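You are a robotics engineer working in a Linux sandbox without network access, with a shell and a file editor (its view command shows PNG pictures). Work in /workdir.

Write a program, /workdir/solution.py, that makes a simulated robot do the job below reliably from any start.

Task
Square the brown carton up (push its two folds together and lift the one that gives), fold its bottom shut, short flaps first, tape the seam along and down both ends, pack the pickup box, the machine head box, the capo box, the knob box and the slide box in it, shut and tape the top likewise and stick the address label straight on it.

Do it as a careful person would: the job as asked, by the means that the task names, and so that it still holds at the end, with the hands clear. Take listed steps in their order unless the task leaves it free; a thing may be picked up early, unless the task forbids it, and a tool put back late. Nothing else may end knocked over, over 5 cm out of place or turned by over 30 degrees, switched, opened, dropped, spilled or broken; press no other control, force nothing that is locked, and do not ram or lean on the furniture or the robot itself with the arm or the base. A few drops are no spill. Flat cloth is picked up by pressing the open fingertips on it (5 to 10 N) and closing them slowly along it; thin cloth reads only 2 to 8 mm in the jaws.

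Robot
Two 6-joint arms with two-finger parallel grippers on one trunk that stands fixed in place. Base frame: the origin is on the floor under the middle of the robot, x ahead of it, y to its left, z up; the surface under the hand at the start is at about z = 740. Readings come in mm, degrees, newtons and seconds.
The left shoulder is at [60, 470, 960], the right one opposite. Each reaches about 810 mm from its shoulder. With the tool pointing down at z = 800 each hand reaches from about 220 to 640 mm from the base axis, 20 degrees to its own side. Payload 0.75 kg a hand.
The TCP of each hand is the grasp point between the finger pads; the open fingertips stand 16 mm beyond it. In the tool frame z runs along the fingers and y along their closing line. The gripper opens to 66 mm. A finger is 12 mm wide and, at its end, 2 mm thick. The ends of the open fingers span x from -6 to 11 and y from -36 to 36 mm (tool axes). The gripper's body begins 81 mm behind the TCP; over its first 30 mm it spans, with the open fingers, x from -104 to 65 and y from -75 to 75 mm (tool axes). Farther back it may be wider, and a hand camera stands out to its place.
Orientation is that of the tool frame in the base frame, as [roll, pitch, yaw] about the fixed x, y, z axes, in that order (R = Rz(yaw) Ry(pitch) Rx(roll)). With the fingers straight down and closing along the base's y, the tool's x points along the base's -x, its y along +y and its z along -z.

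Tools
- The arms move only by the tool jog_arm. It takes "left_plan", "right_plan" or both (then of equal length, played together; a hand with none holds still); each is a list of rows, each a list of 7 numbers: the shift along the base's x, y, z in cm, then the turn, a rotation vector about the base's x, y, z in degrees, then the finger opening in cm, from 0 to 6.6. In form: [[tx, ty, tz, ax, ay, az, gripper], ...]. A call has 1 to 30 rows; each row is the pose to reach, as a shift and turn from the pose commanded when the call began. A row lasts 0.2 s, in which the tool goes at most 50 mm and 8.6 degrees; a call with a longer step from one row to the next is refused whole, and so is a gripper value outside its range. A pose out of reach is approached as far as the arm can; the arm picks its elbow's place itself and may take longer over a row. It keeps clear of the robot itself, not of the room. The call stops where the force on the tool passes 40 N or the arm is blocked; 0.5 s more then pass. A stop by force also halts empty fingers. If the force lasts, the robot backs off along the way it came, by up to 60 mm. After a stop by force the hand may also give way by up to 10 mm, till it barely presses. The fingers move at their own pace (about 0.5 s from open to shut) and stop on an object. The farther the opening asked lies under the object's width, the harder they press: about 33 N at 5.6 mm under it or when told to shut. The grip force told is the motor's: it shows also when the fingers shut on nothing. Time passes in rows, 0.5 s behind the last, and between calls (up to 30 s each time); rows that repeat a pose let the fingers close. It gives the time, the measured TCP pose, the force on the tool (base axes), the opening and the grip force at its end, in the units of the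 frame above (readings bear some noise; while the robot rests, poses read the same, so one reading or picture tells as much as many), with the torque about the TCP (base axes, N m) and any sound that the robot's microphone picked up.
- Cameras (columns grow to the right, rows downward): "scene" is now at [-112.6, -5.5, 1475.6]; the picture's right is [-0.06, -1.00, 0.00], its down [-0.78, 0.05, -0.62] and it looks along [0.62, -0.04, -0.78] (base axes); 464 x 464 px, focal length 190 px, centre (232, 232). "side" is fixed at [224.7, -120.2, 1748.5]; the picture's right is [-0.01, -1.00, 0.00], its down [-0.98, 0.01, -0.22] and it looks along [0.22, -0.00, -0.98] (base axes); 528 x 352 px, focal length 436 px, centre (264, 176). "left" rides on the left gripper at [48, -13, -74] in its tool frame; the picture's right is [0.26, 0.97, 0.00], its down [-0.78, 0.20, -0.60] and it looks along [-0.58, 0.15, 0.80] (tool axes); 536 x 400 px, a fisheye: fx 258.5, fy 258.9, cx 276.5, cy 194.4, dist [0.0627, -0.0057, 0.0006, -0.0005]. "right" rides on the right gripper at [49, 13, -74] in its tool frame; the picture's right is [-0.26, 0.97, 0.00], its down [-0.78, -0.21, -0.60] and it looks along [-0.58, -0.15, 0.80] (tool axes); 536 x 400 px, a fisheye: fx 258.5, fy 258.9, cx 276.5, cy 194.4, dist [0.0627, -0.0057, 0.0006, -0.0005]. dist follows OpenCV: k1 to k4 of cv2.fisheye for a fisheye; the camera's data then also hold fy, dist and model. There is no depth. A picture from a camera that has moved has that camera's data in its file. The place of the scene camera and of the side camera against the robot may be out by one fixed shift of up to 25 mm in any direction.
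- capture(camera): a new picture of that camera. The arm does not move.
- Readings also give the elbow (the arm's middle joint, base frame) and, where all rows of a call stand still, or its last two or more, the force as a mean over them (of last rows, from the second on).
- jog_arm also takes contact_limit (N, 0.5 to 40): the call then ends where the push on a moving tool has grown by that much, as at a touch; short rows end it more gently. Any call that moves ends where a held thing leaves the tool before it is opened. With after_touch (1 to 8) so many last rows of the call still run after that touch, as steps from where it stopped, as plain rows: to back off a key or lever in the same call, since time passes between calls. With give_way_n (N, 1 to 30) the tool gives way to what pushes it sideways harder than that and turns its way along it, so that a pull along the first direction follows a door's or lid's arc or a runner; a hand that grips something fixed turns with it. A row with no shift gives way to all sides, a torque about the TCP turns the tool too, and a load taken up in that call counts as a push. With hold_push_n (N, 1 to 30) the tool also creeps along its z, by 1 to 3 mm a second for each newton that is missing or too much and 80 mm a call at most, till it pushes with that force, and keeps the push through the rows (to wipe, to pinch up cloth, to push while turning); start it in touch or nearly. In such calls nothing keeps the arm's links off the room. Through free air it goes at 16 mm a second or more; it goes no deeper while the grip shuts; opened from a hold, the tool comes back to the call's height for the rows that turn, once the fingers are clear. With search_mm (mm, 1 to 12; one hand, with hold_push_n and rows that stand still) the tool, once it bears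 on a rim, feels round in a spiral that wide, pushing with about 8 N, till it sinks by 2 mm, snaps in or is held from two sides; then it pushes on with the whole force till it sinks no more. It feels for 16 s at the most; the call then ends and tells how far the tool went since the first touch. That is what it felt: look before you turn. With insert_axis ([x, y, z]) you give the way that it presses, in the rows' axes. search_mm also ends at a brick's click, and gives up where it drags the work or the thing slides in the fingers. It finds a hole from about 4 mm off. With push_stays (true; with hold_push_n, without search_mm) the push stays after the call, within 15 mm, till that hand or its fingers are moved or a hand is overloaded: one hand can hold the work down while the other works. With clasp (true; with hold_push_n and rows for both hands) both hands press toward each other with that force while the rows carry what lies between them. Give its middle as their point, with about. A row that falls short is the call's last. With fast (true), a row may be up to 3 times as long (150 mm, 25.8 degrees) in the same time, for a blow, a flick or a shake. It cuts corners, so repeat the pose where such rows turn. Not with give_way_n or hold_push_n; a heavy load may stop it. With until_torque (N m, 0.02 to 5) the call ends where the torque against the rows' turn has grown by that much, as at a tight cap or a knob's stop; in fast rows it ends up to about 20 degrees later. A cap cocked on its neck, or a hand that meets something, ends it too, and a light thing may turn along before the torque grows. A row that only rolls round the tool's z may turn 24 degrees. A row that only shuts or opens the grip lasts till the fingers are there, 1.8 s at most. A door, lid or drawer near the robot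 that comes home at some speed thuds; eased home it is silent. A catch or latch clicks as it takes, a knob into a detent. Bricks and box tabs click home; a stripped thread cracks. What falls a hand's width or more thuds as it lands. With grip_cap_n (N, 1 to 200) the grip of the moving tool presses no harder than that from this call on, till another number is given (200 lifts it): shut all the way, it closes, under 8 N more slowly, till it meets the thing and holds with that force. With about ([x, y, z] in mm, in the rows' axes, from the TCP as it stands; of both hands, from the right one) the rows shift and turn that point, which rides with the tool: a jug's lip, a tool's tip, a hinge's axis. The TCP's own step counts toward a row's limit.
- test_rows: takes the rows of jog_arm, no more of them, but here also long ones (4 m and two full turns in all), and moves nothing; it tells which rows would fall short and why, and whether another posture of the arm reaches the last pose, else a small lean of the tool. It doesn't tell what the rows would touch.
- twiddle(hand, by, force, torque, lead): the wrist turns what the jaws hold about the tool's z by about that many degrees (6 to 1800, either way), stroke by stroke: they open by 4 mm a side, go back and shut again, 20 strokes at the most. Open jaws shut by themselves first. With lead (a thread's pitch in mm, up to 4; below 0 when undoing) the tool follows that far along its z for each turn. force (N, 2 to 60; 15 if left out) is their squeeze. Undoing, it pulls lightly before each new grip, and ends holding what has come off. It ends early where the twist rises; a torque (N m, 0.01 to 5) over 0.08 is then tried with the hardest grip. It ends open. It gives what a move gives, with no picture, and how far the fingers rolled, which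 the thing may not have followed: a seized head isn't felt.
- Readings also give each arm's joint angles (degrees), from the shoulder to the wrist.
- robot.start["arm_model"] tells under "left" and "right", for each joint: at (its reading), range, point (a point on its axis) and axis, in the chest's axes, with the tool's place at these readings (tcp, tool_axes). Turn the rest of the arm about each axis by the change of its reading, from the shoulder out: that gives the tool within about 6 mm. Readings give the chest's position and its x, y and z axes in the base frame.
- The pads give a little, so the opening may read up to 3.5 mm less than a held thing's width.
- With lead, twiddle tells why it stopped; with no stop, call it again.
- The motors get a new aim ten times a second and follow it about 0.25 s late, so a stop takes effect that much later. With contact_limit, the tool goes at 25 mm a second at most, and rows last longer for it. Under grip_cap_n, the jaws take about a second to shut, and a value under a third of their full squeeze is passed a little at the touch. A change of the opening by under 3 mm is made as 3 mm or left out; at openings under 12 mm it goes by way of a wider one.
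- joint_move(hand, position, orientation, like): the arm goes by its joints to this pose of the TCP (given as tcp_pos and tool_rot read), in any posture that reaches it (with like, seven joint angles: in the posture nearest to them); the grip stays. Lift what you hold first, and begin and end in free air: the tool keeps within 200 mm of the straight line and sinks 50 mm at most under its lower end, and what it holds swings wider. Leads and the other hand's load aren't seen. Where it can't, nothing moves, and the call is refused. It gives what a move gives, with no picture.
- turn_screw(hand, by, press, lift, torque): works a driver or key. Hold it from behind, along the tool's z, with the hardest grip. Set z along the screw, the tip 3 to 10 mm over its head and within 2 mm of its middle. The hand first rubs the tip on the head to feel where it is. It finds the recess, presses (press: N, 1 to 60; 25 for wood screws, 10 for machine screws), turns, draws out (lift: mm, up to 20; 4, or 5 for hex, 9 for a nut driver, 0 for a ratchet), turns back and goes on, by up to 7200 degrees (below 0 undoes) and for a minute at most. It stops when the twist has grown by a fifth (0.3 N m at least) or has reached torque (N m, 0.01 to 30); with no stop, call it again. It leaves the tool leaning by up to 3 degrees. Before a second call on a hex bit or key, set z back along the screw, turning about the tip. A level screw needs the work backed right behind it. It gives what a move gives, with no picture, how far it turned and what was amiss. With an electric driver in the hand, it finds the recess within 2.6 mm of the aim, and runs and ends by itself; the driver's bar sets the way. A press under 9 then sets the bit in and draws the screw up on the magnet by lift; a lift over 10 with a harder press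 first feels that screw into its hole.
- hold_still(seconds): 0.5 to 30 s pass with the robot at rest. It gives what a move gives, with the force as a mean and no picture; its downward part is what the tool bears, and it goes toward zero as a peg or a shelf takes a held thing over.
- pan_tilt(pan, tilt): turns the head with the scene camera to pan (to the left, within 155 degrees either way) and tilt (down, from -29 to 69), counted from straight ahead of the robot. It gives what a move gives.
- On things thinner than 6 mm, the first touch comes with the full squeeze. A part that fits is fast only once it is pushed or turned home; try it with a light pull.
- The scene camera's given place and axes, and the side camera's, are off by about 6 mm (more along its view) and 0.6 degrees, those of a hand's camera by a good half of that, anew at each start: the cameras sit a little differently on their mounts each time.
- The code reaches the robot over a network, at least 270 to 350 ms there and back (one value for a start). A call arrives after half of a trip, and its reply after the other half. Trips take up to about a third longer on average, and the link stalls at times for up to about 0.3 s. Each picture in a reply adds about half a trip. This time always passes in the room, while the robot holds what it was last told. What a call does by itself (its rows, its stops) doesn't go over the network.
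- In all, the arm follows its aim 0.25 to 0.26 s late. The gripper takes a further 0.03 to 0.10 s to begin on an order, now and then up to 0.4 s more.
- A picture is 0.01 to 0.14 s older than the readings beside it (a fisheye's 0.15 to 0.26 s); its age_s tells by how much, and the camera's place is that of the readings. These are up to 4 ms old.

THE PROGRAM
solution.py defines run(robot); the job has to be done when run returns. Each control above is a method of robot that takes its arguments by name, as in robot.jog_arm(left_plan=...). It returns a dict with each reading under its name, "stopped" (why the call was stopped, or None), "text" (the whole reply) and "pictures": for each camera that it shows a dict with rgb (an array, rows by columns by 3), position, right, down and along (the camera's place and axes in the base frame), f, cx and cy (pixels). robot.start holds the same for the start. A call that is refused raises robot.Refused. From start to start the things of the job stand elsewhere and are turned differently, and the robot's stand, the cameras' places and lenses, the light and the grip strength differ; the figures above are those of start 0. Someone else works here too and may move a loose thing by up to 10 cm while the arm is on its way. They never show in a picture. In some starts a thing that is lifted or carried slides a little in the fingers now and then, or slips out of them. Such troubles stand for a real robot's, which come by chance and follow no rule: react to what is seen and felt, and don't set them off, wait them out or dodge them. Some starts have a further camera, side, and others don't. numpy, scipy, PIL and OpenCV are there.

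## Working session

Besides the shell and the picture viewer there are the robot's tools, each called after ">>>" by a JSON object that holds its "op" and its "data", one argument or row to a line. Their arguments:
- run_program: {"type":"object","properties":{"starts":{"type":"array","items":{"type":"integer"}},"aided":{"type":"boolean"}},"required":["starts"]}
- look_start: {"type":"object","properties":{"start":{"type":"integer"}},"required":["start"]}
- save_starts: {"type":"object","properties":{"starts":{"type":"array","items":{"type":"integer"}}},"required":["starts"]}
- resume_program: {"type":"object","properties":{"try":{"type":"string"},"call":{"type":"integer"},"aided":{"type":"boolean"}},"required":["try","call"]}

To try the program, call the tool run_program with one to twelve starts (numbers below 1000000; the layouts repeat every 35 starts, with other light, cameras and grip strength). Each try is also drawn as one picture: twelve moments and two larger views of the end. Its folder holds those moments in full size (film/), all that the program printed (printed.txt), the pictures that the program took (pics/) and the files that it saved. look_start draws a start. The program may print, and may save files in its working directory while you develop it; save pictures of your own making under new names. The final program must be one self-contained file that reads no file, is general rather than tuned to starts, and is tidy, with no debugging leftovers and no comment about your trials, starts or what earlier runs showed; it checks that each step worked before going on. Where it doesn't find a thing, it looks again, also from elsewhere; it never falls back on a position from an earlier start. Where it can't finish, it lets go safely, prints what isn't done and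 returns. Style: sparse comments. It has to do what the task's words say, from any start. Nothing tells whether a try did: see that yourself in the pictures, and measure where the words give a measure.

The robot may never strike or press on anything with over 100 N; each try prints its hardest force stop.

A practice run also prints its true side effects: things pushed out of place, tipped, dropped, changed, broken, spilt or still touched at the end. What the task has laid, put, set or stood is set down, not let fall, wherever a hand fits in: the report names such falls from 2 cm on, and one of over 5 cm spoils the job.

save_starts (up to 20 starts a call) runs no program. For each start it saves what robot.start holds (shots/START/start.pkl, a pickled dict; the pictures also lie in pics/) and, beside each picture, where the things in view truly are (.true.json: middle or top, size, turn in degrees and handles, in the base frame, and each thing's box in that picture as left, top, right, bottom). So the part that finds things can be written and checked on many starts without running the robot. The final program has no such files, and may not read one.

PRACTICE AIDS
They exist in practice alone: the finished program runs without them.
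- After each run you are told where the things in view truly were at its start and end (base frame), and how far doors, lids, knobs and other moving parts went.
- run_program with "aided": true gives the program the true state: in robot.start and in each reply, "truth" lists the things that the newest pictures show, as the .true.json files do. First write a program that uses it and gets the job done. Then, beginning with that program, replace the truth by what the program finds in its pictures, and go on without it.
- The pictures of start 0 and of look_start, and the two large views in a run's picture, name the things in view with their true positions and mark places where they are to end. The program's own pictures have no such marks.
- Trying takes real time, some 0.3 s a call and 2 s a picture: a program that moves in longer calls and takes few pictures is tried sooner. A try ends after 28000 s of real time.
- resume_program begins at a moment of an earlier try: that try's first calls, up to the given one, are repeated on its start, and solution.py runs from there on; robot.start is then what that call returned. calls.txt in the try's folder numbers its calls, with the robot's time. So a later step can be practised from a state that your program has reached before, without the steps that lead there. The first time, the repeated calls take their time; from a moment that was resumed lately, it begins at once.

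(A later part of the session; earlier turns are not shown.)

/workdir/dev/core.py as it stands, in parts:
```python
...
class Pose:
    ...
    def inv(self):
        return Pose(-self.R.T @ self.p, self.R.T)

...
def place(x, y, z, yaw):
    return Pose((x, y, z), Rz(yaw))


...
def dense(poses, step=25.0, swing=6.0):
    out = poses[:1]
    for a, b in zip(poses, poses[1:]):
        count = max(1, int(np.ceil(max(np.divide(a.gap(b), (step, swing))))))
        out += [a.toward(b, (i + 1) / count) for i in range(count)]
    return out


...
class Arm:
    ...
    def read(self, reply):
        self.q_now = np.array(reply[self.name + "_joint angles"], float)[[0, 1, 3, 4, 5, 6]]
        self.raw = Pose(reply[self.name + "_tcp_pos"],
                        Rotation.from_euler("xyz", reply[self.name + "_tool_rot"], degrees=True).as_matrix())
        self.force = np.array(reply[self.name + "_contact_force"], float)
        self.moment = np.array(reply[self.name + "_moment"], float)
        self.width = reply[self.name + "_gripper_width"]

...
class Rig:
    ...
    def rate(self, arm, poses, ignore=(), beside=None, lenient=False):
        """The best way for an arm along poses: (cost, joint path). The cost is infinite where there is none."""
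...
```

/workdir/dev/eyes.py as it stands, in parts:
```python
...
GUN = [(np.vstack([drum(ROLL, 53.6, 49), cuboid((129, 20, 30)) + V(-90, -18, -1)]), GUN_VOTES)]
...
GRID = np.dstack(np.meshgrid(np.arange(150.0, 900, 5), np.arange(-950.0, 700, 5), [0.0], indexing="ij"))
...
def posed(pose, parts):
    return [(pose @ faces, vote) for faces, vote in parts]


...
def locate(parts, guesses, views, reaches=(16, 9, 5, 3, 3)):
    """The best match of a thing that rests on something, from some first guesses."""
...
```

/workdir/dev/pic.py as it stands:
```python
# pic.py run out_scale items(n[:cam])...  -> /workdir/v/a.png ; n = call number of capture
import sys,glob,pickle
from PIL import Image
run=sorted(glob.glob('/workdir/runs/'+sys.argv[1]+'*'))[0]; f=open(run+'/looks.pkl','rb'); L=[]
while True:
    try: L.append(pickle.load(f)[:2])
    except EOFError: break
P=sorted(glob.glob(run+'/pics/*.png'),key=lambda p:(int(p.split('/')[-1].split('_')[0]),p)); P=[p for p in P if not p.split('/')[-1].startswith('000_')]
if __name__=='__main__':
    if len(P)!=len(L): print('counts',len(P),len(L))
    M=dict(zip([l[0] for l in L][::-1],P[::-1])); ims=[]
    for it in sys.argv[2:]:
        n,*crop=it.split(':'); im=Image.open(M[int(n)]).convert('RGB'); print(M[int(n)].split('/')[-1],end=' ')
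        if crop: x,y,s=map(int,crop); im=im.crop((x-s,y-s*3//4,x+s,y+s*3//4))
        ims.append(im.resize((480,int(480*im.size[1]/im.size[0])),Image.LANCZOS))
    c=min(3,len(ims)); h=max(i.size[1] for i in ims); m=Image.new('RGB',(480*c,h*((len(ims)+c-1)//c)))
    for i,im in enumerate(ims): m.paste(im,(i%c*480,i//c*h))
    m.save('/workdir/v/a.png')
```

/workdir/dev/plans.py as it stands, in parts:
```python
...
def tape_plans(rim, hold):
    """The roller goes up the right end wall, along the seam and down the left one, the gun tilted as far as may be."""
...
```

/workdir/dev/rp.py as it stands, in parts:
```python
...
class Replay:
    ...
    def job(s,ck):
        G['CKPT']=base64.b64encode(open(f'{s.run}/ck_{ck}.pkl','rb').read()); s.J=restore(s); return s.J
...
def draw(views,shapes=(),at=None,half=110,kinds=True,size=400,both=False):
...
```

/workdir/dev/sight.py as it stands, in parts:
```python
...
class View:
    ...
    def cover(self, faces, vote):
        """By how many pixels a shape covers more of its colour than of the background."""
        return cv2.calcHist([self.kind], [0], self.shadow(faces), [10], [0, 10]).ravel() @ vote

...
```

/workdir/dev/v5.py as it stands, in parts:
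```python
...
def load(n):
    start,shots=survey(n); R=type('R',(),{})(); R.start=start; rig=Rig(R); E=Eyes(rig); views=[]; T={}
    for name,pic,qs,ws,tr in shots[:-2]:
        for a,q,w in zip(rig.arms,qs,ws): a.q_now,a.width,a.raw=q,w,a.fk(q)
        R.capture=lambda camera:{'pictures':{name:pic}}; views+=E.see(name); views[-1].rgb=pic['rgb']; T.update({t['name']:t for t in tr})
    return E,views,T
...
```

```bash
cd /workdir/runs; cat 099_start33/log.txt | awk '/===== 5/{p=1} p' | /tmp/f 190 | grep -v "^tape #.* [0-9]rip  | C\[31" | cut -c1-190 | head -70
```

```text
===== 5 tape the bottom t 997.6 call 503
 see gun #506 73/0 [ 466.7 -449.4 769. ] 14 err[1.7 1.6 0. ] 0.4 
begin fetch_gun right 67.4 [23] 252 [-11.7 0.1 145.4 111.4 19. 48.7]
 see gun #511 121/2 [ 466.3 -450. 769. ] 15 err[1.3 1. 0. ] 0.9 
 see gun #515 107/0 [ 466.2 -450. 769. ] 15 err[1.2 1. 0. ] 0.7 
gun gripped #517 r e[1.7 0.5 0.1] F[-2.1 -4.2 4.6] w22 | C[311, -228, 871] yaw-61 tilt90 btf=2.1 ftf=1.6 lbf=88.8 lw=87.6 rbf=88.7 
hoisted #519 r e[ 1. -0. -2.2] F[ 0.3 -0.5 -7.1] w22 | C[311, -228, 871] yaw-61 tilt90 bbf=45.6 fbf=53 lbf=88.8 lw=87.6 rbf=88.7 
begin start_tape right 7.3 [0] 1 [ -6.9 -5.1 92.1 40.1 63.7 -38.5]
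 see gun #525 213/65 [ 505.2 -411.2 1081.7] 110 err[-0.8 -2.2 -1.3] 1.2 [2.9 3.3]
 see carton #525 94/4 [ 381.4 -192.1 922. ] -60 S skew 88(87.6) flaps [91. 90. 54. 45.]([88.8, 88.7, 53.0, 45.6]) err[-2.1 -1.4] 0.6
begin start_tape left 2.2 [6] 18 [65. 39.3 50.5 -5.6 38.9 1.1]
span #528 l e[ 7.7 -2.9 33. ] F[ 2.2 -0.1 14.6] w66 | C[311, -228, 871] yaw-61 tilt90 bbf=90 fbf=90 lbf=89.7 lw=87.6 rbf=89.7 
 see carton #532 58/5 [ 382.1 -192.4 922. ] -61 S skew 88(87.6) flaps [91. 90. 87. 88.]([89.7, 89.7, 90.0, 90.0]) err[-1.6 -1.3] 0.3
TEXT 537 heard: rip
tape #537 r e[ 6.7 -2.1 -0.7] F[ 5.6 1.1 -8. ] w24 roller[110.3 -3.9 -37.9] 1rip | C[311, -228, 871] yaw-61 tilt90 bbf=90 fbf=90 lbf=89.7 lw=87.6 rbf=89.7 
tape #538 r e[ 6.8 -3.1 -0.6] F[ 6. 0.2 -7.3] w24 roller[110.2 -4.6 -8.7] 2rip | C[311, -228, 871] yaw-61 tilt90 bbf=90 fbf=90 lbf=89.7 lw=87.6 rbf=89.7 
tape #539 r e[-0.1 -1.4 -0.2] F[-0.6 -3.6 -6.8] w24 roller[116.4 -1.4 3.6] 2rip | C[311, -228, 871] yaw-61 tilt90 bbf=90 fbf=90 lbf=89.7 lw=87.6 rbf=89.7 
tape #540 r e[ 0.4 -1.1 0.8] F[-1.7 -4.7 -5.5] w22 roller[124.4 -0.8 14.7] 2rip | C[311, -228, 871] yaw-61 tilt90 bbf=90 fbf=90 lbf=89.7 lw=87.6 rbf=89.7 
tape #541 r e[-1.6 -1.2 -1.2] F[ 0.2 2.3 -6.7] w22 roller[117.9 -2.3 21.4] 2rip | C[311, -228, 871] yaw-61 tilt90 bbf=90 fbf=90 lbf=89.8 lw=87.6 rbf=89.7 
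tape #542 r e[-1. -0.9 -0.9] F[ 3.5 4.9 -1.3] w22 roller[108.7 -2.2 20.7] 2rip | C[311, -228, 871] yaw-61 tilt90 bbf=90 fbf=90 lbf=89.8 lw=87.6 rbf=89.8 
tape #543 r e[-2. -0.5 9.9] F[2.7 3.5 5. ] w22 roller[100.8 4.5 14.5] 3rip | C[311, -228, 871] yaw-61 tilt90 bbf=90.1 fbf=90.1 lbf=89.8 lw=87.6 rbf=89.8 
TEXT 544 heard: rip, rip
tape #544 r e[-1.2 -2.4 9.4] F[1.8 3.6 5. ] w22 roller[26.9 3.7 14. ] 5rip | C[311, -228, 871] yaw-61 tilt90 bbf=90.2 fbf=90.2 lbf=89.9 lw=87.6 rbf=89.9 
begin run_tape left 9.6 [20] 108 [ 43.9 45.4 53. 57.9 66.5 -90.8]
 see carton #550 70/8 [ 382.2 -191.7 922. ] -61 S skew 88(87.6) flaps [92. 90. 81. 90.]([89.9, 89.9, 90.2, 90.1]) err[-1.5 -0.7] -0.2
begin run_tape left 6.1 [20] 108 [ 43.7 45.8 52.1 57.8 67.3 -90.8]
steady #554 l e[ 4.7 -1.2 26.4] F[ 5. 2.2 17.2] w22 | C[311, -228, 871] yaw-61 tilt90 bbf=90.1 btf=1.7 fbf=90.1 lbf=89.9 lw=87.6 
TEXT 555 heard: rip, rip, rip
tape #556 r e[ 3.4 -0.5 13.3] F[ 2.4 -2.6 4.5] w22 roller[-37.2 6.2 16.4] 8rip | C[311, -228, 871] yaw-61 tilt90 bbf=90.1 btf=1.7 fbf=90.1 lbf=89.9 lw=87.6 
tape #557 r e[ 2.6 -0.8 5.7] F[ 5.8 -3. -2.4] w23 roller[-97. 1. 8.9] 11rip | C[311, -228, 871] yaw-61 tilt90 bbf=90.2 btf=1.7 fbf=90.2 lbf=89.9 lw=87.6 
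tape #558 r e[ 0.8 -0.7 4.2] F[ 8.7 -3.9 -2.6] w22 roller[-121.7 -0.7 6.6] 11rip | C[311, -228, 871] yaw-61 tilt90 bbf=90.2 btf=1.7 fbf=90.2 lbf=89.9 lw=87.6 
tape #559 r e[ 0.5 -2.8 0.6] F[ 9. -4.2 -6.7] w22 roller[-143.2 -3. -0.5] 12rip | C[311, -228, 871] yaw-61 tilt90 bbf=90.2 btf=1.7 fbf=90.2 lbf=89.9 lw=87.6 
tape #560 r e[-0.1 -2.6 -4.2] F[ 9.2 -4.2 -4.9] w22 roller[-133.1 -4.4 -6.5] 12rip | C[311, -228, 871] yaw-61 tilt90 bbf=90.2 btf=1.7 fbf=90.2 lbf=89.9 lw=87.6 
tape #561 r e[-3.2 -4.5 0.6] F[-12.3 5.3 -2.9] w22 roller[-129.6 -3.3 -6.2] 12rip | C[311, -228, 871] yaw-61 tilt90 bbf=90.2 btf=1.7 fbf=90.2 lbf=89.9 lw=87.6 
tape #562 r e[-4.6 -4.7 -0.4] F[-13.3 4.8 -4.2] w23 roller[-121.9 -2.9 -11.3] 12rip | C[311, -228, 871] yaw-61 tilt90 bbf=90.2 btf=1.7 fbf=90.1 lbf=89.9 lw=87.6 
tape #563 r e[-6.5 -5.7 0. ] F[-15. 5.4 -3.1] w24 roller[-121.2 -2.7 -12.2] 13rip | C[311, -228, 871] yaw-61 tilt90 bbf=90.2 btf=1.7 fbf=90.1 lbf=89.9 lw=87.6 
tape #564 r e[-6.4 -6.1 0.1] F[-14.2 5.2 -2.9] w24 roller[-119.1 -3. -25.9] 1rip | C[311, -228, 871] yaw-61 tilt90 bbf=90.2 btf=1.7 fbf=90.1 lbf=89.9 lw=87.6 
tape #565 r e[-6.6 -5.8 5.4] F[-6.6 0.7 -2.6] w24 roller[-117.8 -3.5 -42.6] 1rip | C[311, -228, 871] yaw-61 tilt90 bbf=90.1 btf=1.7 fbf=90.1 lbf=89.9 lw=87.6 
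tape #566 r e[-0.6 -3. -0.9] F[ 9.6 -4.4 -5.3] w24 roller[-153.4 -5. -44.1] 1rip | C[311, -228, 871] yaw-61 tilt90 bbf=90.1 btf=1.7 fbf=90.1 lbf=89.9 lw=87.6 
TEXT 567 stopped in row 6 (right hand): the arm was blocked; the commanded pose is now the measured one
STOP stopped in row 6 (right hand): the arm was blocked; the commanded pose is now the measured one []
tape #567 r e[-0.5 -0.1 0.1] F[ 8.6 -3.2 -4.8] w24 roller[-151.5 -8.5 -81.1] 1rip | C[311, -228, 871] yaw-61 tilt90 bbf=90.1 btf=1.7 fbf=90.1 lbf=89.9 lw=87.6 
TEXT 569 heard: snap
tape #569 r e[ -3.7 -1.8 -18.3] F[-0.7 1.1 -6.2] w22 roller[-184.9 -3.6 65.5] 1rip snap | C[311, -228, 871] yaw-61 tilt90 bbf=90.1 btf=1.7 fbf=90.1 lbf=89.8 lw=87.6 
RESYNC left True [-1. -1.7 13.7]
begin return_gun right inf None 7 None
WHY clutter-28 clutter-29 follow13/18 limits
MISHAP the right arm can't work at [ 421. -481. 773.]
begin return_gun right inf None 7 None
WHY clutter-28 clutter-29 follow13/18 limits
MISHAP the right arm can't work at [ 421. -481. 773.]
begin return_gun right inf None 7 None
WHY clutter-28 clutter-29 follow13/18 limits
MISHAP the right arm can't work at [ 421. -481. 773.]
begin return_gun right inf None 7 None
WHY clutter-28 clutter-29 follow13/18 limits
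MISHAP the right arm can't work at [ 421. -481. 773.]
```

```bash
cd /workdir/runs; cat 099_start21/log.txt | awk '/===== 5/{p=1} p' | /tmp/f 200 | cut -c1-200 | head -60
```

```text
===== 5 tape the bottom t 756.9 call 430
 see gun #433 71/1 [ 438.7 -514.2 769. ] 11 err[10.7 4.8 0. ] 0.1 
begin fetch_gun right 9.6 [2] 252 [-29. -0.2 149.3 106. 32.7 38.3]
 see gun #438 104/3 [ 438.7 -514.9 769. ] 11 err[10.7 4.1 0. ] 0.4 
 see gun #442 95/3 [ 439.1 -515.3 769. ] 11 err[11.1 3.7 0. ] 0.4 
gun gripped #444 r e[ 0.3 -1.2 -0.6] F[-2.8 -2.4 3.4] w22 | C[309, -235, 871] yaw-54 tilt90 bbf=45.5 ftf=1.4 lbf=88.8 lw=87.6 rbf=88.7 
STOP stopped in row 30 (right hand): the held thing left the tool; the commanded pose is now the measured one []
MISHAP stopped in row 30 (right hand): the held thing left the tool; the commanded pose is now the measured one
RESYNC right True [ -1. -0.2 -13.9]
 see gun #451 54/5 [ 413.9 -630.1 769. ] 54 err[10.9 5.9 0. ] 0.4 
begin fetch_gun right 1.7 [0] 252 [-53. 27.8 102.7 46.7 77.3 45.5]
TEXT 452 the right forearm leant on something, up to 25 N
TEXT 452 stopped in row 12 (right hand): the arm was blocked (forearm on something outside); the commanded pose is now the measured one
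STOP stopped in row 12 (right hand): the arm was blocked (forearm on something outside); the commanded pose is now the measured one []
TRAVEL MISS right stopped in row 12 (right hand): the arm was blocked (forearm on something outside); the commanded pose is now the measured one [-50.6 18.7 106.2 46.5 79.9 62.3] [-53. 27.8 102.
TEXT 453 hardest press of base, trunk or arm so far: 47 N
STOP stopped in row 2 (right hand): the arm was blocked (forearm on something outside); the commanded pose is now the measured one []
TRAVEL MISS right stopped in row 2 (right hand): the arm was blocked (forearm on something outside); the commanded pose is now the measured one [-50.4 19.2 106.1 46.9 78.7 56.4] [-53. 27.8 102.7
STOP stopped in row 2 (right hand): the arm was blocked (forearm on something outside); the commanded pose is now the measured one []
TRAVEL MISS right stopped in row 2 (right hand): the arm was blocked (forearm on something outside); the commanded pose is now the measured one [-50.4 19.6 105.8 47. 78.9 53.6] [-53. 27.8 102.7
MISHAP the right arm doesn't get where it is sent
STOP stopped in row 4 (right hand): the arm was blocked (forearm on something outside); the commanded pose is now the measured one []
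 see gun #458 100/5 [ 413. -631. 769.] 54 err[10. 5. 0.] 0.1 
begin fetch_gun right 0.2 [0] 252 [-53.3 27.7 102.9 46.7 77.2 45.5]
STOP stopped in row 2 (right hand): the arm was blocked (forearm on something outside); the commanded pose is now the measured one []
TRAVEL MISS right stopped in row 2 (right hand): the arm was blocked (forearm on something outside); the commanded pose is now the measured one [-50.1 20. 105.9 46.5 81.3 53.7] [-53.3 27.7 102.9
STOP stopped in row 2 (right hand): the arm was blocked (forearm on something outside); the commanded pose is now the measured one []
TRAVEL MISS right stopped in row 2 (right hand): the arm was blocked (forearm on something outside); the commanded pose is now the measured one [-49.7 20.8 106.4 47.7 78.6 50.8] [-53.3 27.7 102.9
TEXT 461 stopped in row 2 (right hand): the arm was blocked (hand on something outside); the commanded pose is now the measured one
STOP stopped in row 2 (right hand): the arm was blocked (hand on something outside); the commanded pose is now the measured one []
TRAVEL MISS right stopped in row 2 (right hand): the arm was blocked (hand on something outside); the commanded pose is now the measured one [-49.9 21.6 106.1 47.7 78.2 50.3] [-53.3 27.7 102.9 4
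MISHAP the right arm doesn't get where it is sent
STOP stopped in row 3 (right hand): the arm was blocked (forearm on something outside); the commanded pose is now the measured one []
 see gun #465 118/5 [ 413.4 -631.3 769. ] 54 err[10.4 4.7 0. ] 0.3 
begin fetch_gun right 0.1 [0] 252 [-53.2 27.8 102.7 46.6 77.4 45.5]
STOP stopped in row 2 (right hand): the arm was blocked (forearm on something outside); the commanded pose is now the measured one []
TRAVEL MISS right stopped in row 2 (right hand): the arm was blocked (forearm on something outside); the commanded pose is now the measured one [-49.4 22.5 106.3 47.8 78.1 49. ] [-53.2 27.8 102.7
STOP stopped in row 2 (right hand): the arm was blocked (forearm on something outside); the commanded pose is now the measured one []
TRAVEL MISS right stopped in row 2 (right hand): the arm was blocked (forearm on something outside); the commanded pose is now the measured one [-49.6 23.2 105.9 48.2 77.4 49. ] [-53.2 27.8 102.7
STOP stopped in row 2 (right hand): the arm was blocked (forearm on something outside); the commanded pose is now the measured one []
TRAVEL MISS right stopped in row 2 (right hand): the arm was blocked (forearm on something outside); the commanded pose is now the measured one [-49.5 23.4 105.7 48.3 77.5 48.4] [-53.2 27.8 102.7
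MISHAP the right arm doesn't get where it is sent
STOP stopped in row 4 (right hand): the arm was blocked (forearm on something outside); the commanded pose is now the measured one []
MISHAP the tape doesn't take
STOP stopped in row 4 (right hand): the arm was blocked (forearm on something outside); the commanded pose is now the measured one []
 see gun #473 129/8 [ 413.1 -631.5 769. ] 54 err[10.1 4.5 0. ] 0.0 
begin fetch_gun right 0.1 [0] 252 [-53.3 27.7 102.9 46.7 77.2 45.5]
STOP stopped in row 2 (right hand): the arm was blocked (forearm on something outside); the commanded pose is now the measured one []
TRAVEL MISS right stopped in row 2 (right hand): the arm was blocked (forearm on something outside); the commanded pose is now the measured one [-49. 23.8 105.4 47. 82.1 49.1] [-53.3 27.7 102.9
STOP stopped in row 2 (right hand): the arm was blocked (forearm on something outside); the commanded pose is now the measured one []
TRAVEL MISS right stopped in row 2 (right hand): the arm was blocked (forearm on something outside); the commanded pose is now the measured one [-49.1 24. 105.3 46.8 78.7 47.8] [-53.3 27.7 102.9
STOP stopped in row 2 (right hand): the arm was blocked (forearm on something outside); the commanded pose is now the measured one []
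TRAVEL MISS right stopped in row 2 (right hand): the arm was blocked (forearm on something outside); the commanded pose is now the measured one [-48.8 24.2 105.1 47.5 77.8 47.2] [-53.3 27.7 102.9
MISHAP the right arm doesn't get where it is sent
STOP stopped in row 4 (right hand): the arm was blocked (forearm on something outside); the commanded pose is now the measured one []
 see gun #480 110/7 [ 412.9 -631.8 769. ] 54 err[9.9 4.2 0. ] 0.2 
begin fetch_gun right 0.1 [0] 252 [-53.3 27.8 102.7 46.6 77.4 45.5]
STOP stopped in row 2 (right hand): the arm was blocked (forearm on something outside); the commanded pose is now the measured one []
TRAVEL MISS right stopped in row 2 (right hand): the arm was blocked (forearm on something outside); the commanded pose is now the measured one [-48.6 24.6 104.8 46.8 79.8 48. ] [-53.3 27.8 102.7
STOP stopped in row 2 (right hand): the arm was blocked (forearm on something outside); the commanded pose is now the measured one []
```

```bash
cd /workdir/dev; python3 pic.py 099_start21 431 449 450 451 456 458; cat > /tmp/t33.py <<'E'
exec(open('/workdir/dev/rp.py').read())
np.set_printoptions(precision=0,suppress=True,linewidth=200)
R=Replay('099_start33'); J=R.job(5); rig=J.rig; arm=J.right
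H=Replay('099_start32').job(11).first_hold
for r in ('099_start33','099_start21','099_start32','099_start28','099_start30','099_start31','099_start11','099_start34'):
    E=Replay(r).job(1).eyes; print(r,'right end',[GRID[0,np.argmax(E.top[i]),1] for i in (30,50,70,90)], 'gun',E.gun.p,round(E.gun.yaw))
rim=place(382,-192,922,-61)
for plan in tape_plans(rim,H):
    poses=dense(sum(plan,[])); c,path=rig.rate(arm,sum(plan,[]),('carton',),lenient=True); print(c)
    if path and c<60: print(np.array(path)[-18:]); break
gun=J.eyes.gun; P=J.room.clutter.data; L=gun.inv()@P; m=(np.abs(L[:,0])<260)&(np.abs(L[:,1]+20)<130); print(len(P),m.sum(),L[m].min(0),L[m].max(0))
E
python3 /tmp/t33.py
```

```text
454_scene.png 472_scene.png 473_side.png 474_right.png 479_scene.png 481_right.png 099_start33 right end [np.float64(-780.0), np.float64(-780.0), np.float64(-780.0), np.float64(-780.0)] gun [ 489. -399.  769.] -88
099_start21 right end [np.float64(-775.0), np.float64(-775.0), np.float64(-775.0), np.float64(-775.0)] gun [ 439. -515.  769.] 11
099_start32 right end [np.float64(-830.0), np.float64(-830.0), np.float64(-830.0), np.float64(-825.0)] gun [ 514. -579.  769.] -5
099_start28 right end [np.float64(-830.0), np.float64(-830.0), np.float64(-830.0), np.float64(-830.0)] gun [ 490. -582.  769.] 12
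099_start30 right end [np.float64(-925.0), np.float64(-925.0), np.float64(-925.0), np.float64(-920.0)] gun [ 547. -626.  769.] 10
099_start31 right end [np.float64(-950.0), np.float64(-950.0), np.float64(-950.0), np.float64(-950.0)] gun [ 427. -683.  769.] 6
099_start11 right end [np.float64(-885.0), np.float64(-885.0), np.float64(-885.0), np.float64(-885.0)] gun [ 516. -544.  769.] 21
099_start34 right end [np.float64(-885.0), np.float64(-885.0), np.float64(-885.0), np.float64(-885.0)] gun [ 399. -602.  769.] 11
inf
17.52554627101515
[[ 90.  55.  30. -70. 107.  21.]
 [ 90.  51.  38. -69. 105.  24.]
 [ 89.  48.  45. -68. 103.  27.]
 [ 89.  48.  48. -67. 102.  30.]
 [ 89.  48.  52. -67. 101.  34.]
 [ 90.  51.  44. -66. 102.  31.]
 [ 90.  55.  33. -66. 104.  28.]
 [ 90.  49.  39. -62. 101.  32.]
 [ 89.  43.  44. -59.  99.  35.]
 [ 87.  38.  48. -55.  96.  37.]
 [ 86.  34.  51. -52.  94.  39.]
 [ 85.  29.  53. -49.  91.  40.]
 [ 83.  24.  57. -46.  88.  42.]
 [ 81.  20.  60. -42.  85.  42.]
 [ 79.  15.  62. -39.  83.  43.]
 [ 76.  12.  64. -35.  80.  42.]
 [ 74.   8.  66. -31.  78.  42.]
 [ 71.   5.  66. -26.  76.  41.]]
26144 58 [  54. -111.  -24.] [ 99. 110.  26.]
```

View /workdir/v/a.png

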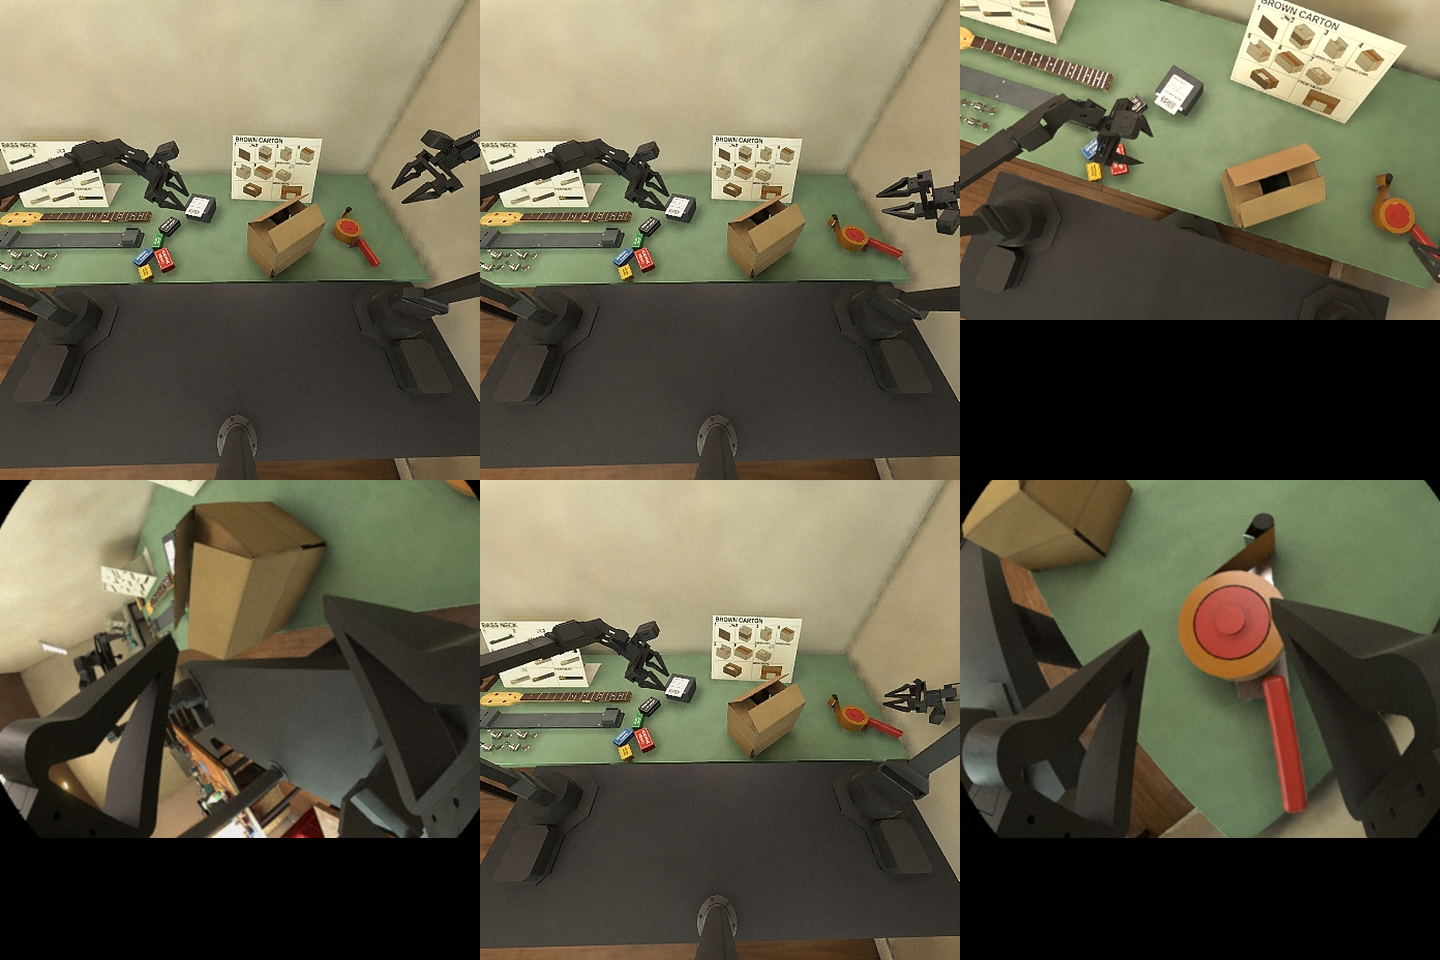

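```bash
cd /workdir/runs; for r in 099_start11 099_start34; do echo == $r; cat $r/log.txt | /tmp/f 175 | grep -B5 -A1 -E "no free way|force on the tool" | grep -v "^TEXT\|alt " | cut -c1-175 | head -34; done
```

```text
== 099_start11
begin pick right 5.0 [0] 1 [ 39.1 47.8 64.5 140.1 -39.8 -124.8]
gripped slide box #71 r e[0.9 2.7 1.9] F[-0.2 -1. 1.1] w31 | C[397, -192, 742] yaw-68 lw=2 
begin set_down right 8.7 [0] 1 [ 71.6 58.8 45.8 164.2 -38. -164. ]
CARRY the right arm finds no free way 31.0
begin set_down right 0.3 [0] 1 [ 39.4 49.4 64.4 138.8 -38.7 -123.2]
--
down #84 r e[1.7 1.1 1.6] F[ 0.7 -6.6 4.1] w31 | C[397, -192, 742] yaw-68 lw=2 
relocate slide box right [ 626.5 -127.4 756. ] [360. 175. 756.] 59.99999999999999
begin pick right 3.1 [0] 1 [ 39.5 48. 64. 139.7 -40.6 -123.8]
gripped slide box #106 r e[-1.6 -0.1 -2.5] F[ 2. -5.1 1.7] w31 | C[397, -192, 742] yaw-68 lw=2 
begin set_down right 9.3 [0] 1 [ 68.3 57.9 47.7 -12.5 33.3 10.8]
CARRY the right arm finds no free way 31.0
begin set_down right 0.3 [0] 1 [ 39.4 49.6 64.1 138.7 -39. -122.9]
--
begin lay left 5.4 [0] 1 [ 70.1 40.5 67.9 -53.3 20.3 -22.5]
 see carton #1059 115/39 [ 376.4 -178.4 842.6] -53 S skew 87(87.6) flaps [90. 85. 84. 90.]([89.9, 89.9, 90.1, 90.2])
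laid #1061 l e[0.4 0.5 1.8] F[2.2 0.9 3. ] w0 | C[438, -127, 792] yaw-54 tilt90 btf=90.1 ftf=90.2 ltf=89.9 lw=87.6 rtf=89.9 
begin lay right 0.7 [0] 27 [ 18.5 5.9 114.8 30.3 57.3 -99.3]
STOP stopped in row 1 (right hand): the force on the tool passed its limit at 44 N (the readings are from after the stop); the commanded pose is now the measured one []
MISHAP stopped in row 1 (right hand): the force on the tool passed its limit at 44 N (the readings are from after the stop); the commanded pose is now the measured one
begin lay left 4.0 [0] 1 [ 70.3 42. 65.2 -51.7 21.9 -23.8]
== 099_start34
begin approach left 2.4 [6] 9 [ 69.8 20.5 116.5 -126. 24.4 140.6]
 see carton #322 194/8 [ 364.5 -213.6] -102 L skew 90(89.9) flaps [ 1. -0. -2. 2.]([0.0, 0.0, 0.1, 0.0]) err[-0.6 -2.4] -0.5
begin approach left 2.4 [3] 9 [ 69.6 21.7 118.2 -135.5 29.5 150.1]
firm #325 r e[-4.9 5.6 17.2] F[ 3.9 -6.9 31.5] w48 | C[366, -211, 742] yaw-102 lw=90.7 
STOP stopped in row 2 (right hand): the force on the tool passed its limit at 42 N (the readings are from after the stop); the commanded pose is now the measured one []
MISHAP stopped in row 2 (right hand): the force on the tool passed its limit at 42 N (the readings are from after the stop); the commanded pose is now the measured one
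--
gripped capo box #772 l e[-0.8 -0.6 -1.9] F[2.3 1.1 6.3] w41 | C[442, -123, 792] yaw-52 tilt90 btf=-21.1 lw=87.6 
begin set_down left 3.8 [0] 1 [ 59.2 33.4 86.5 9.5 48.8 144.2]
over #785 l e[-0.8 -0.7 0.8] F[ 5.4 -0.6 -2.4] w41 | C[442, -123, 792] yaw-52 tilt90 bbf=90 fbf=90.1 ftf=-12 lbf=89.8.4 lw=87.6 
down #786 l e[-2.8 -0.5 1. ] F[-2.7 1.6 4.8] w41 | C[442, -123, 792] yaw-52 tilt90 bbf=90 fbf=90.1 ftf=-12 lbf=89.8.4 lw=87.6 
begin pick right 8.1 [0] 1 [ 64.6 46.3 57.9 1. 74.7 -24.1]
STOP stopped in row 19 (right hand): the force on the tool passed its limit at 46 N (the readings are from after the stop); the commanded pose is now the measured one []
TRAVEL MISS right stopped in row 19 (right hand): the force on the tool passed its limit at 46 N (the readings are from after the stop); the commanded pose is now the measured
RESYNC right True [-3.9 -0. -1.3]
```

```bash
cd /workdir/dev; cat > /tmp/t_w.py <<'E'
exec(open('/workdir/dev/rp.py').read())
np.set_printoptions(precision=0,suppress=True,linewidth=200)
guns=pickle.load(open('/workdir/dev/guns.pkl','rb'))
runs={}
for r in sorted(glob.glob('/workdir/runs/09*_start*')+glob.glob('/workdir/runs/08[0-9]*_start*')):
    if os.path.exists(r+'/ck_1.pkl') and os.path.exists(r+'/looks.pkl'): runs.setdefault(int(r.split('start')[1]),[]).append(r.split('/')[-1])
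for n,rs in sorted(runs.items()):
    out=[]
    for r in rs:
        try: E=Replay(r).job(1).eyes
        except Exception: continue
        out.append(f"{GRID[0,np.argmax(E.top[50]),1]:.0f}/{E.gun.yaw:.0f}")
    print(n,np.round(guns[n%35][0][:2]),round(guns[n%35][1]),*out,end=' | ')
R=Replay('099_start33'); J=R.job(1); ns=[n for n in sorted(R.L) if n<J.rig.robot.n+1]; print(ns)
views=R.views(*ns)
T=place(465,-451,769,14)
for g in (J.eyes.gun,T):
    m=locate(GUN,[g],views); print(m.thing.p,round(m.thing.yaw),round(m.met),round(m.missed), sum(v.cover(*posed(g,GUN)[0]) for v in views))
sel=[v for v in views if v.name in('scene','side')][:2]+[v for v in views if v.name=='right'][3::3]
draw(sel[:4],[J.eyes.gun@GUN[0][0]],at=T.p,half=190,both=True,size=300)
E
python3 /tmp/t_w.py
```

```text
0 [ 465. -669.] -4 -935/4 | 1 [ 540. -580.] -3 -885/-6 | 2 [ 420. -468.] 6 -735/9 | 3 [ 514. -664.] 26 -950/25 | 4 [ 491. -607.] 14 -880/13 | 5 [ 491. -689.] 11 -950/11 | 6 [ 627. -691.] 1 -950/1 | 7 [ 516. -680.] -14 -935/-14 | 8 [ 579. -464.] -1 -785/-1 | 9 [ 496. -655.] 0 -950/-0 | 10 [ 522. -755.] 21 -950/21 | 11 [ 527. -546.] 21 -890/21 -890/21 -885/21 | 12 [ 465. -519.] -3 -775/-7 | 13 [ 491. -591.] -9 -880/-8 | 15 [ 507. -621.] 10 -885/11 | 16 [ 424. -674.] -4 -935/-5 -935/-5 | 18 [ 465. -570.] -9 -940/-8 -940/-8 | 19 [ 586. -551.] 6 -835/6 | 21 [ 451. -508.] 11 -780/11 -775/11 | 23 [ 454. -550.] -7 -830/-6 | 25 [ 440. -594.] 6 -890/7 | 26 [ 447. -743.] 12 -950/10 | 27 [ 462. -554.] 10 -830/11 | 28 [ 489. -588.] 12 -830/12 -830/12 | 30 [ 534. -600.] 9 -925/10 -925/10 -925/10 | 31 [ 438. -669.] 6 -950/6 -950/6 | 32 [ 520. -576.] -6 -835/-5 -830/-5 | 33 [ 480. -444.] 15 -785/-90 -780/-88 | 34 [ 409. -616.] 11 -885/11 | [3, 4, 5, 6, 8, 10, 12, 14, 16, 18, 21, 25, 27, 30, 32, 35, 37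, 39, 41, 44, 46, 48, 50, 51, 52, 53, 55, 57, 59, 62, 64, 67, 69, 71, 73, 76, 79, 83, 85, 89, 91, 93, 97, 99, 101, 102, 103, 104, 106, 108, 110, 113, 115, 117, 120, 122, 125, 128, 130, 132, 134, 136, 138, 140, 145, 149]
[ 488. -399.  769.] -88 602 155 122411.0
[ 467. -449.  769.] 15 1686 92 178087.0
```

View /workdir/v/a.png

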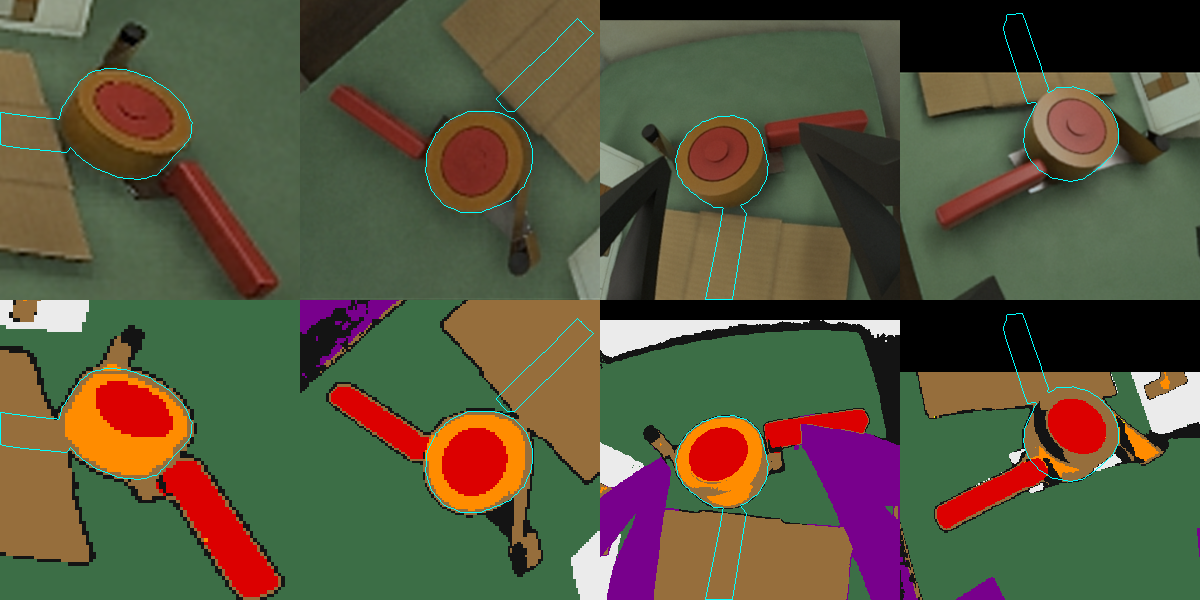

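```bash
cd /workdir; ls dev; wc -l dev/{head,core,things,sight,eyes,plans,job,main}.py; ls runs | tail -5
```

```text
aid.py
base.py
bench.py
cam.py
cart.py
ck.py
clasp.py
col.py
core.py
d.sh
da.sh
dbg.py
dry.py
eyes.py
f1.py
f2.py
f3.py
f4.py
feas.py
first.py
flap.py
gp.py
gunlib.py
gunpos.py
guns.pkl
head.py
job.py
kin.py
l.sh
lay.py
lib0.py
main.py
mk.sh
mont.py
moved.py
off.py
old
ortho.py
p.sh
pic.py
pics.sh
plans.py
q.sh
rp.py
sight.py
stub.py
t1.py
t2.py
t3.py
t4.py
t5.py
t6.py
things.py
tidy.py
tl.sh
v1.py
v2.py
v3.py
v4.py
v5.py
v6.py
v7.py
v8.py
v9.py
x1.py
x2.py
x3.py
     4 dev/head.py
   546 dev/core.py
    93 dev/things.py
   162 dev/sight.py
   498 dev/eyes.py
   266 dev/plans.py
   862 dev/job.py
    13 dev/main.py
  2444 total
099_start30
099_start31
099_start32
099_start33
099_start34
```

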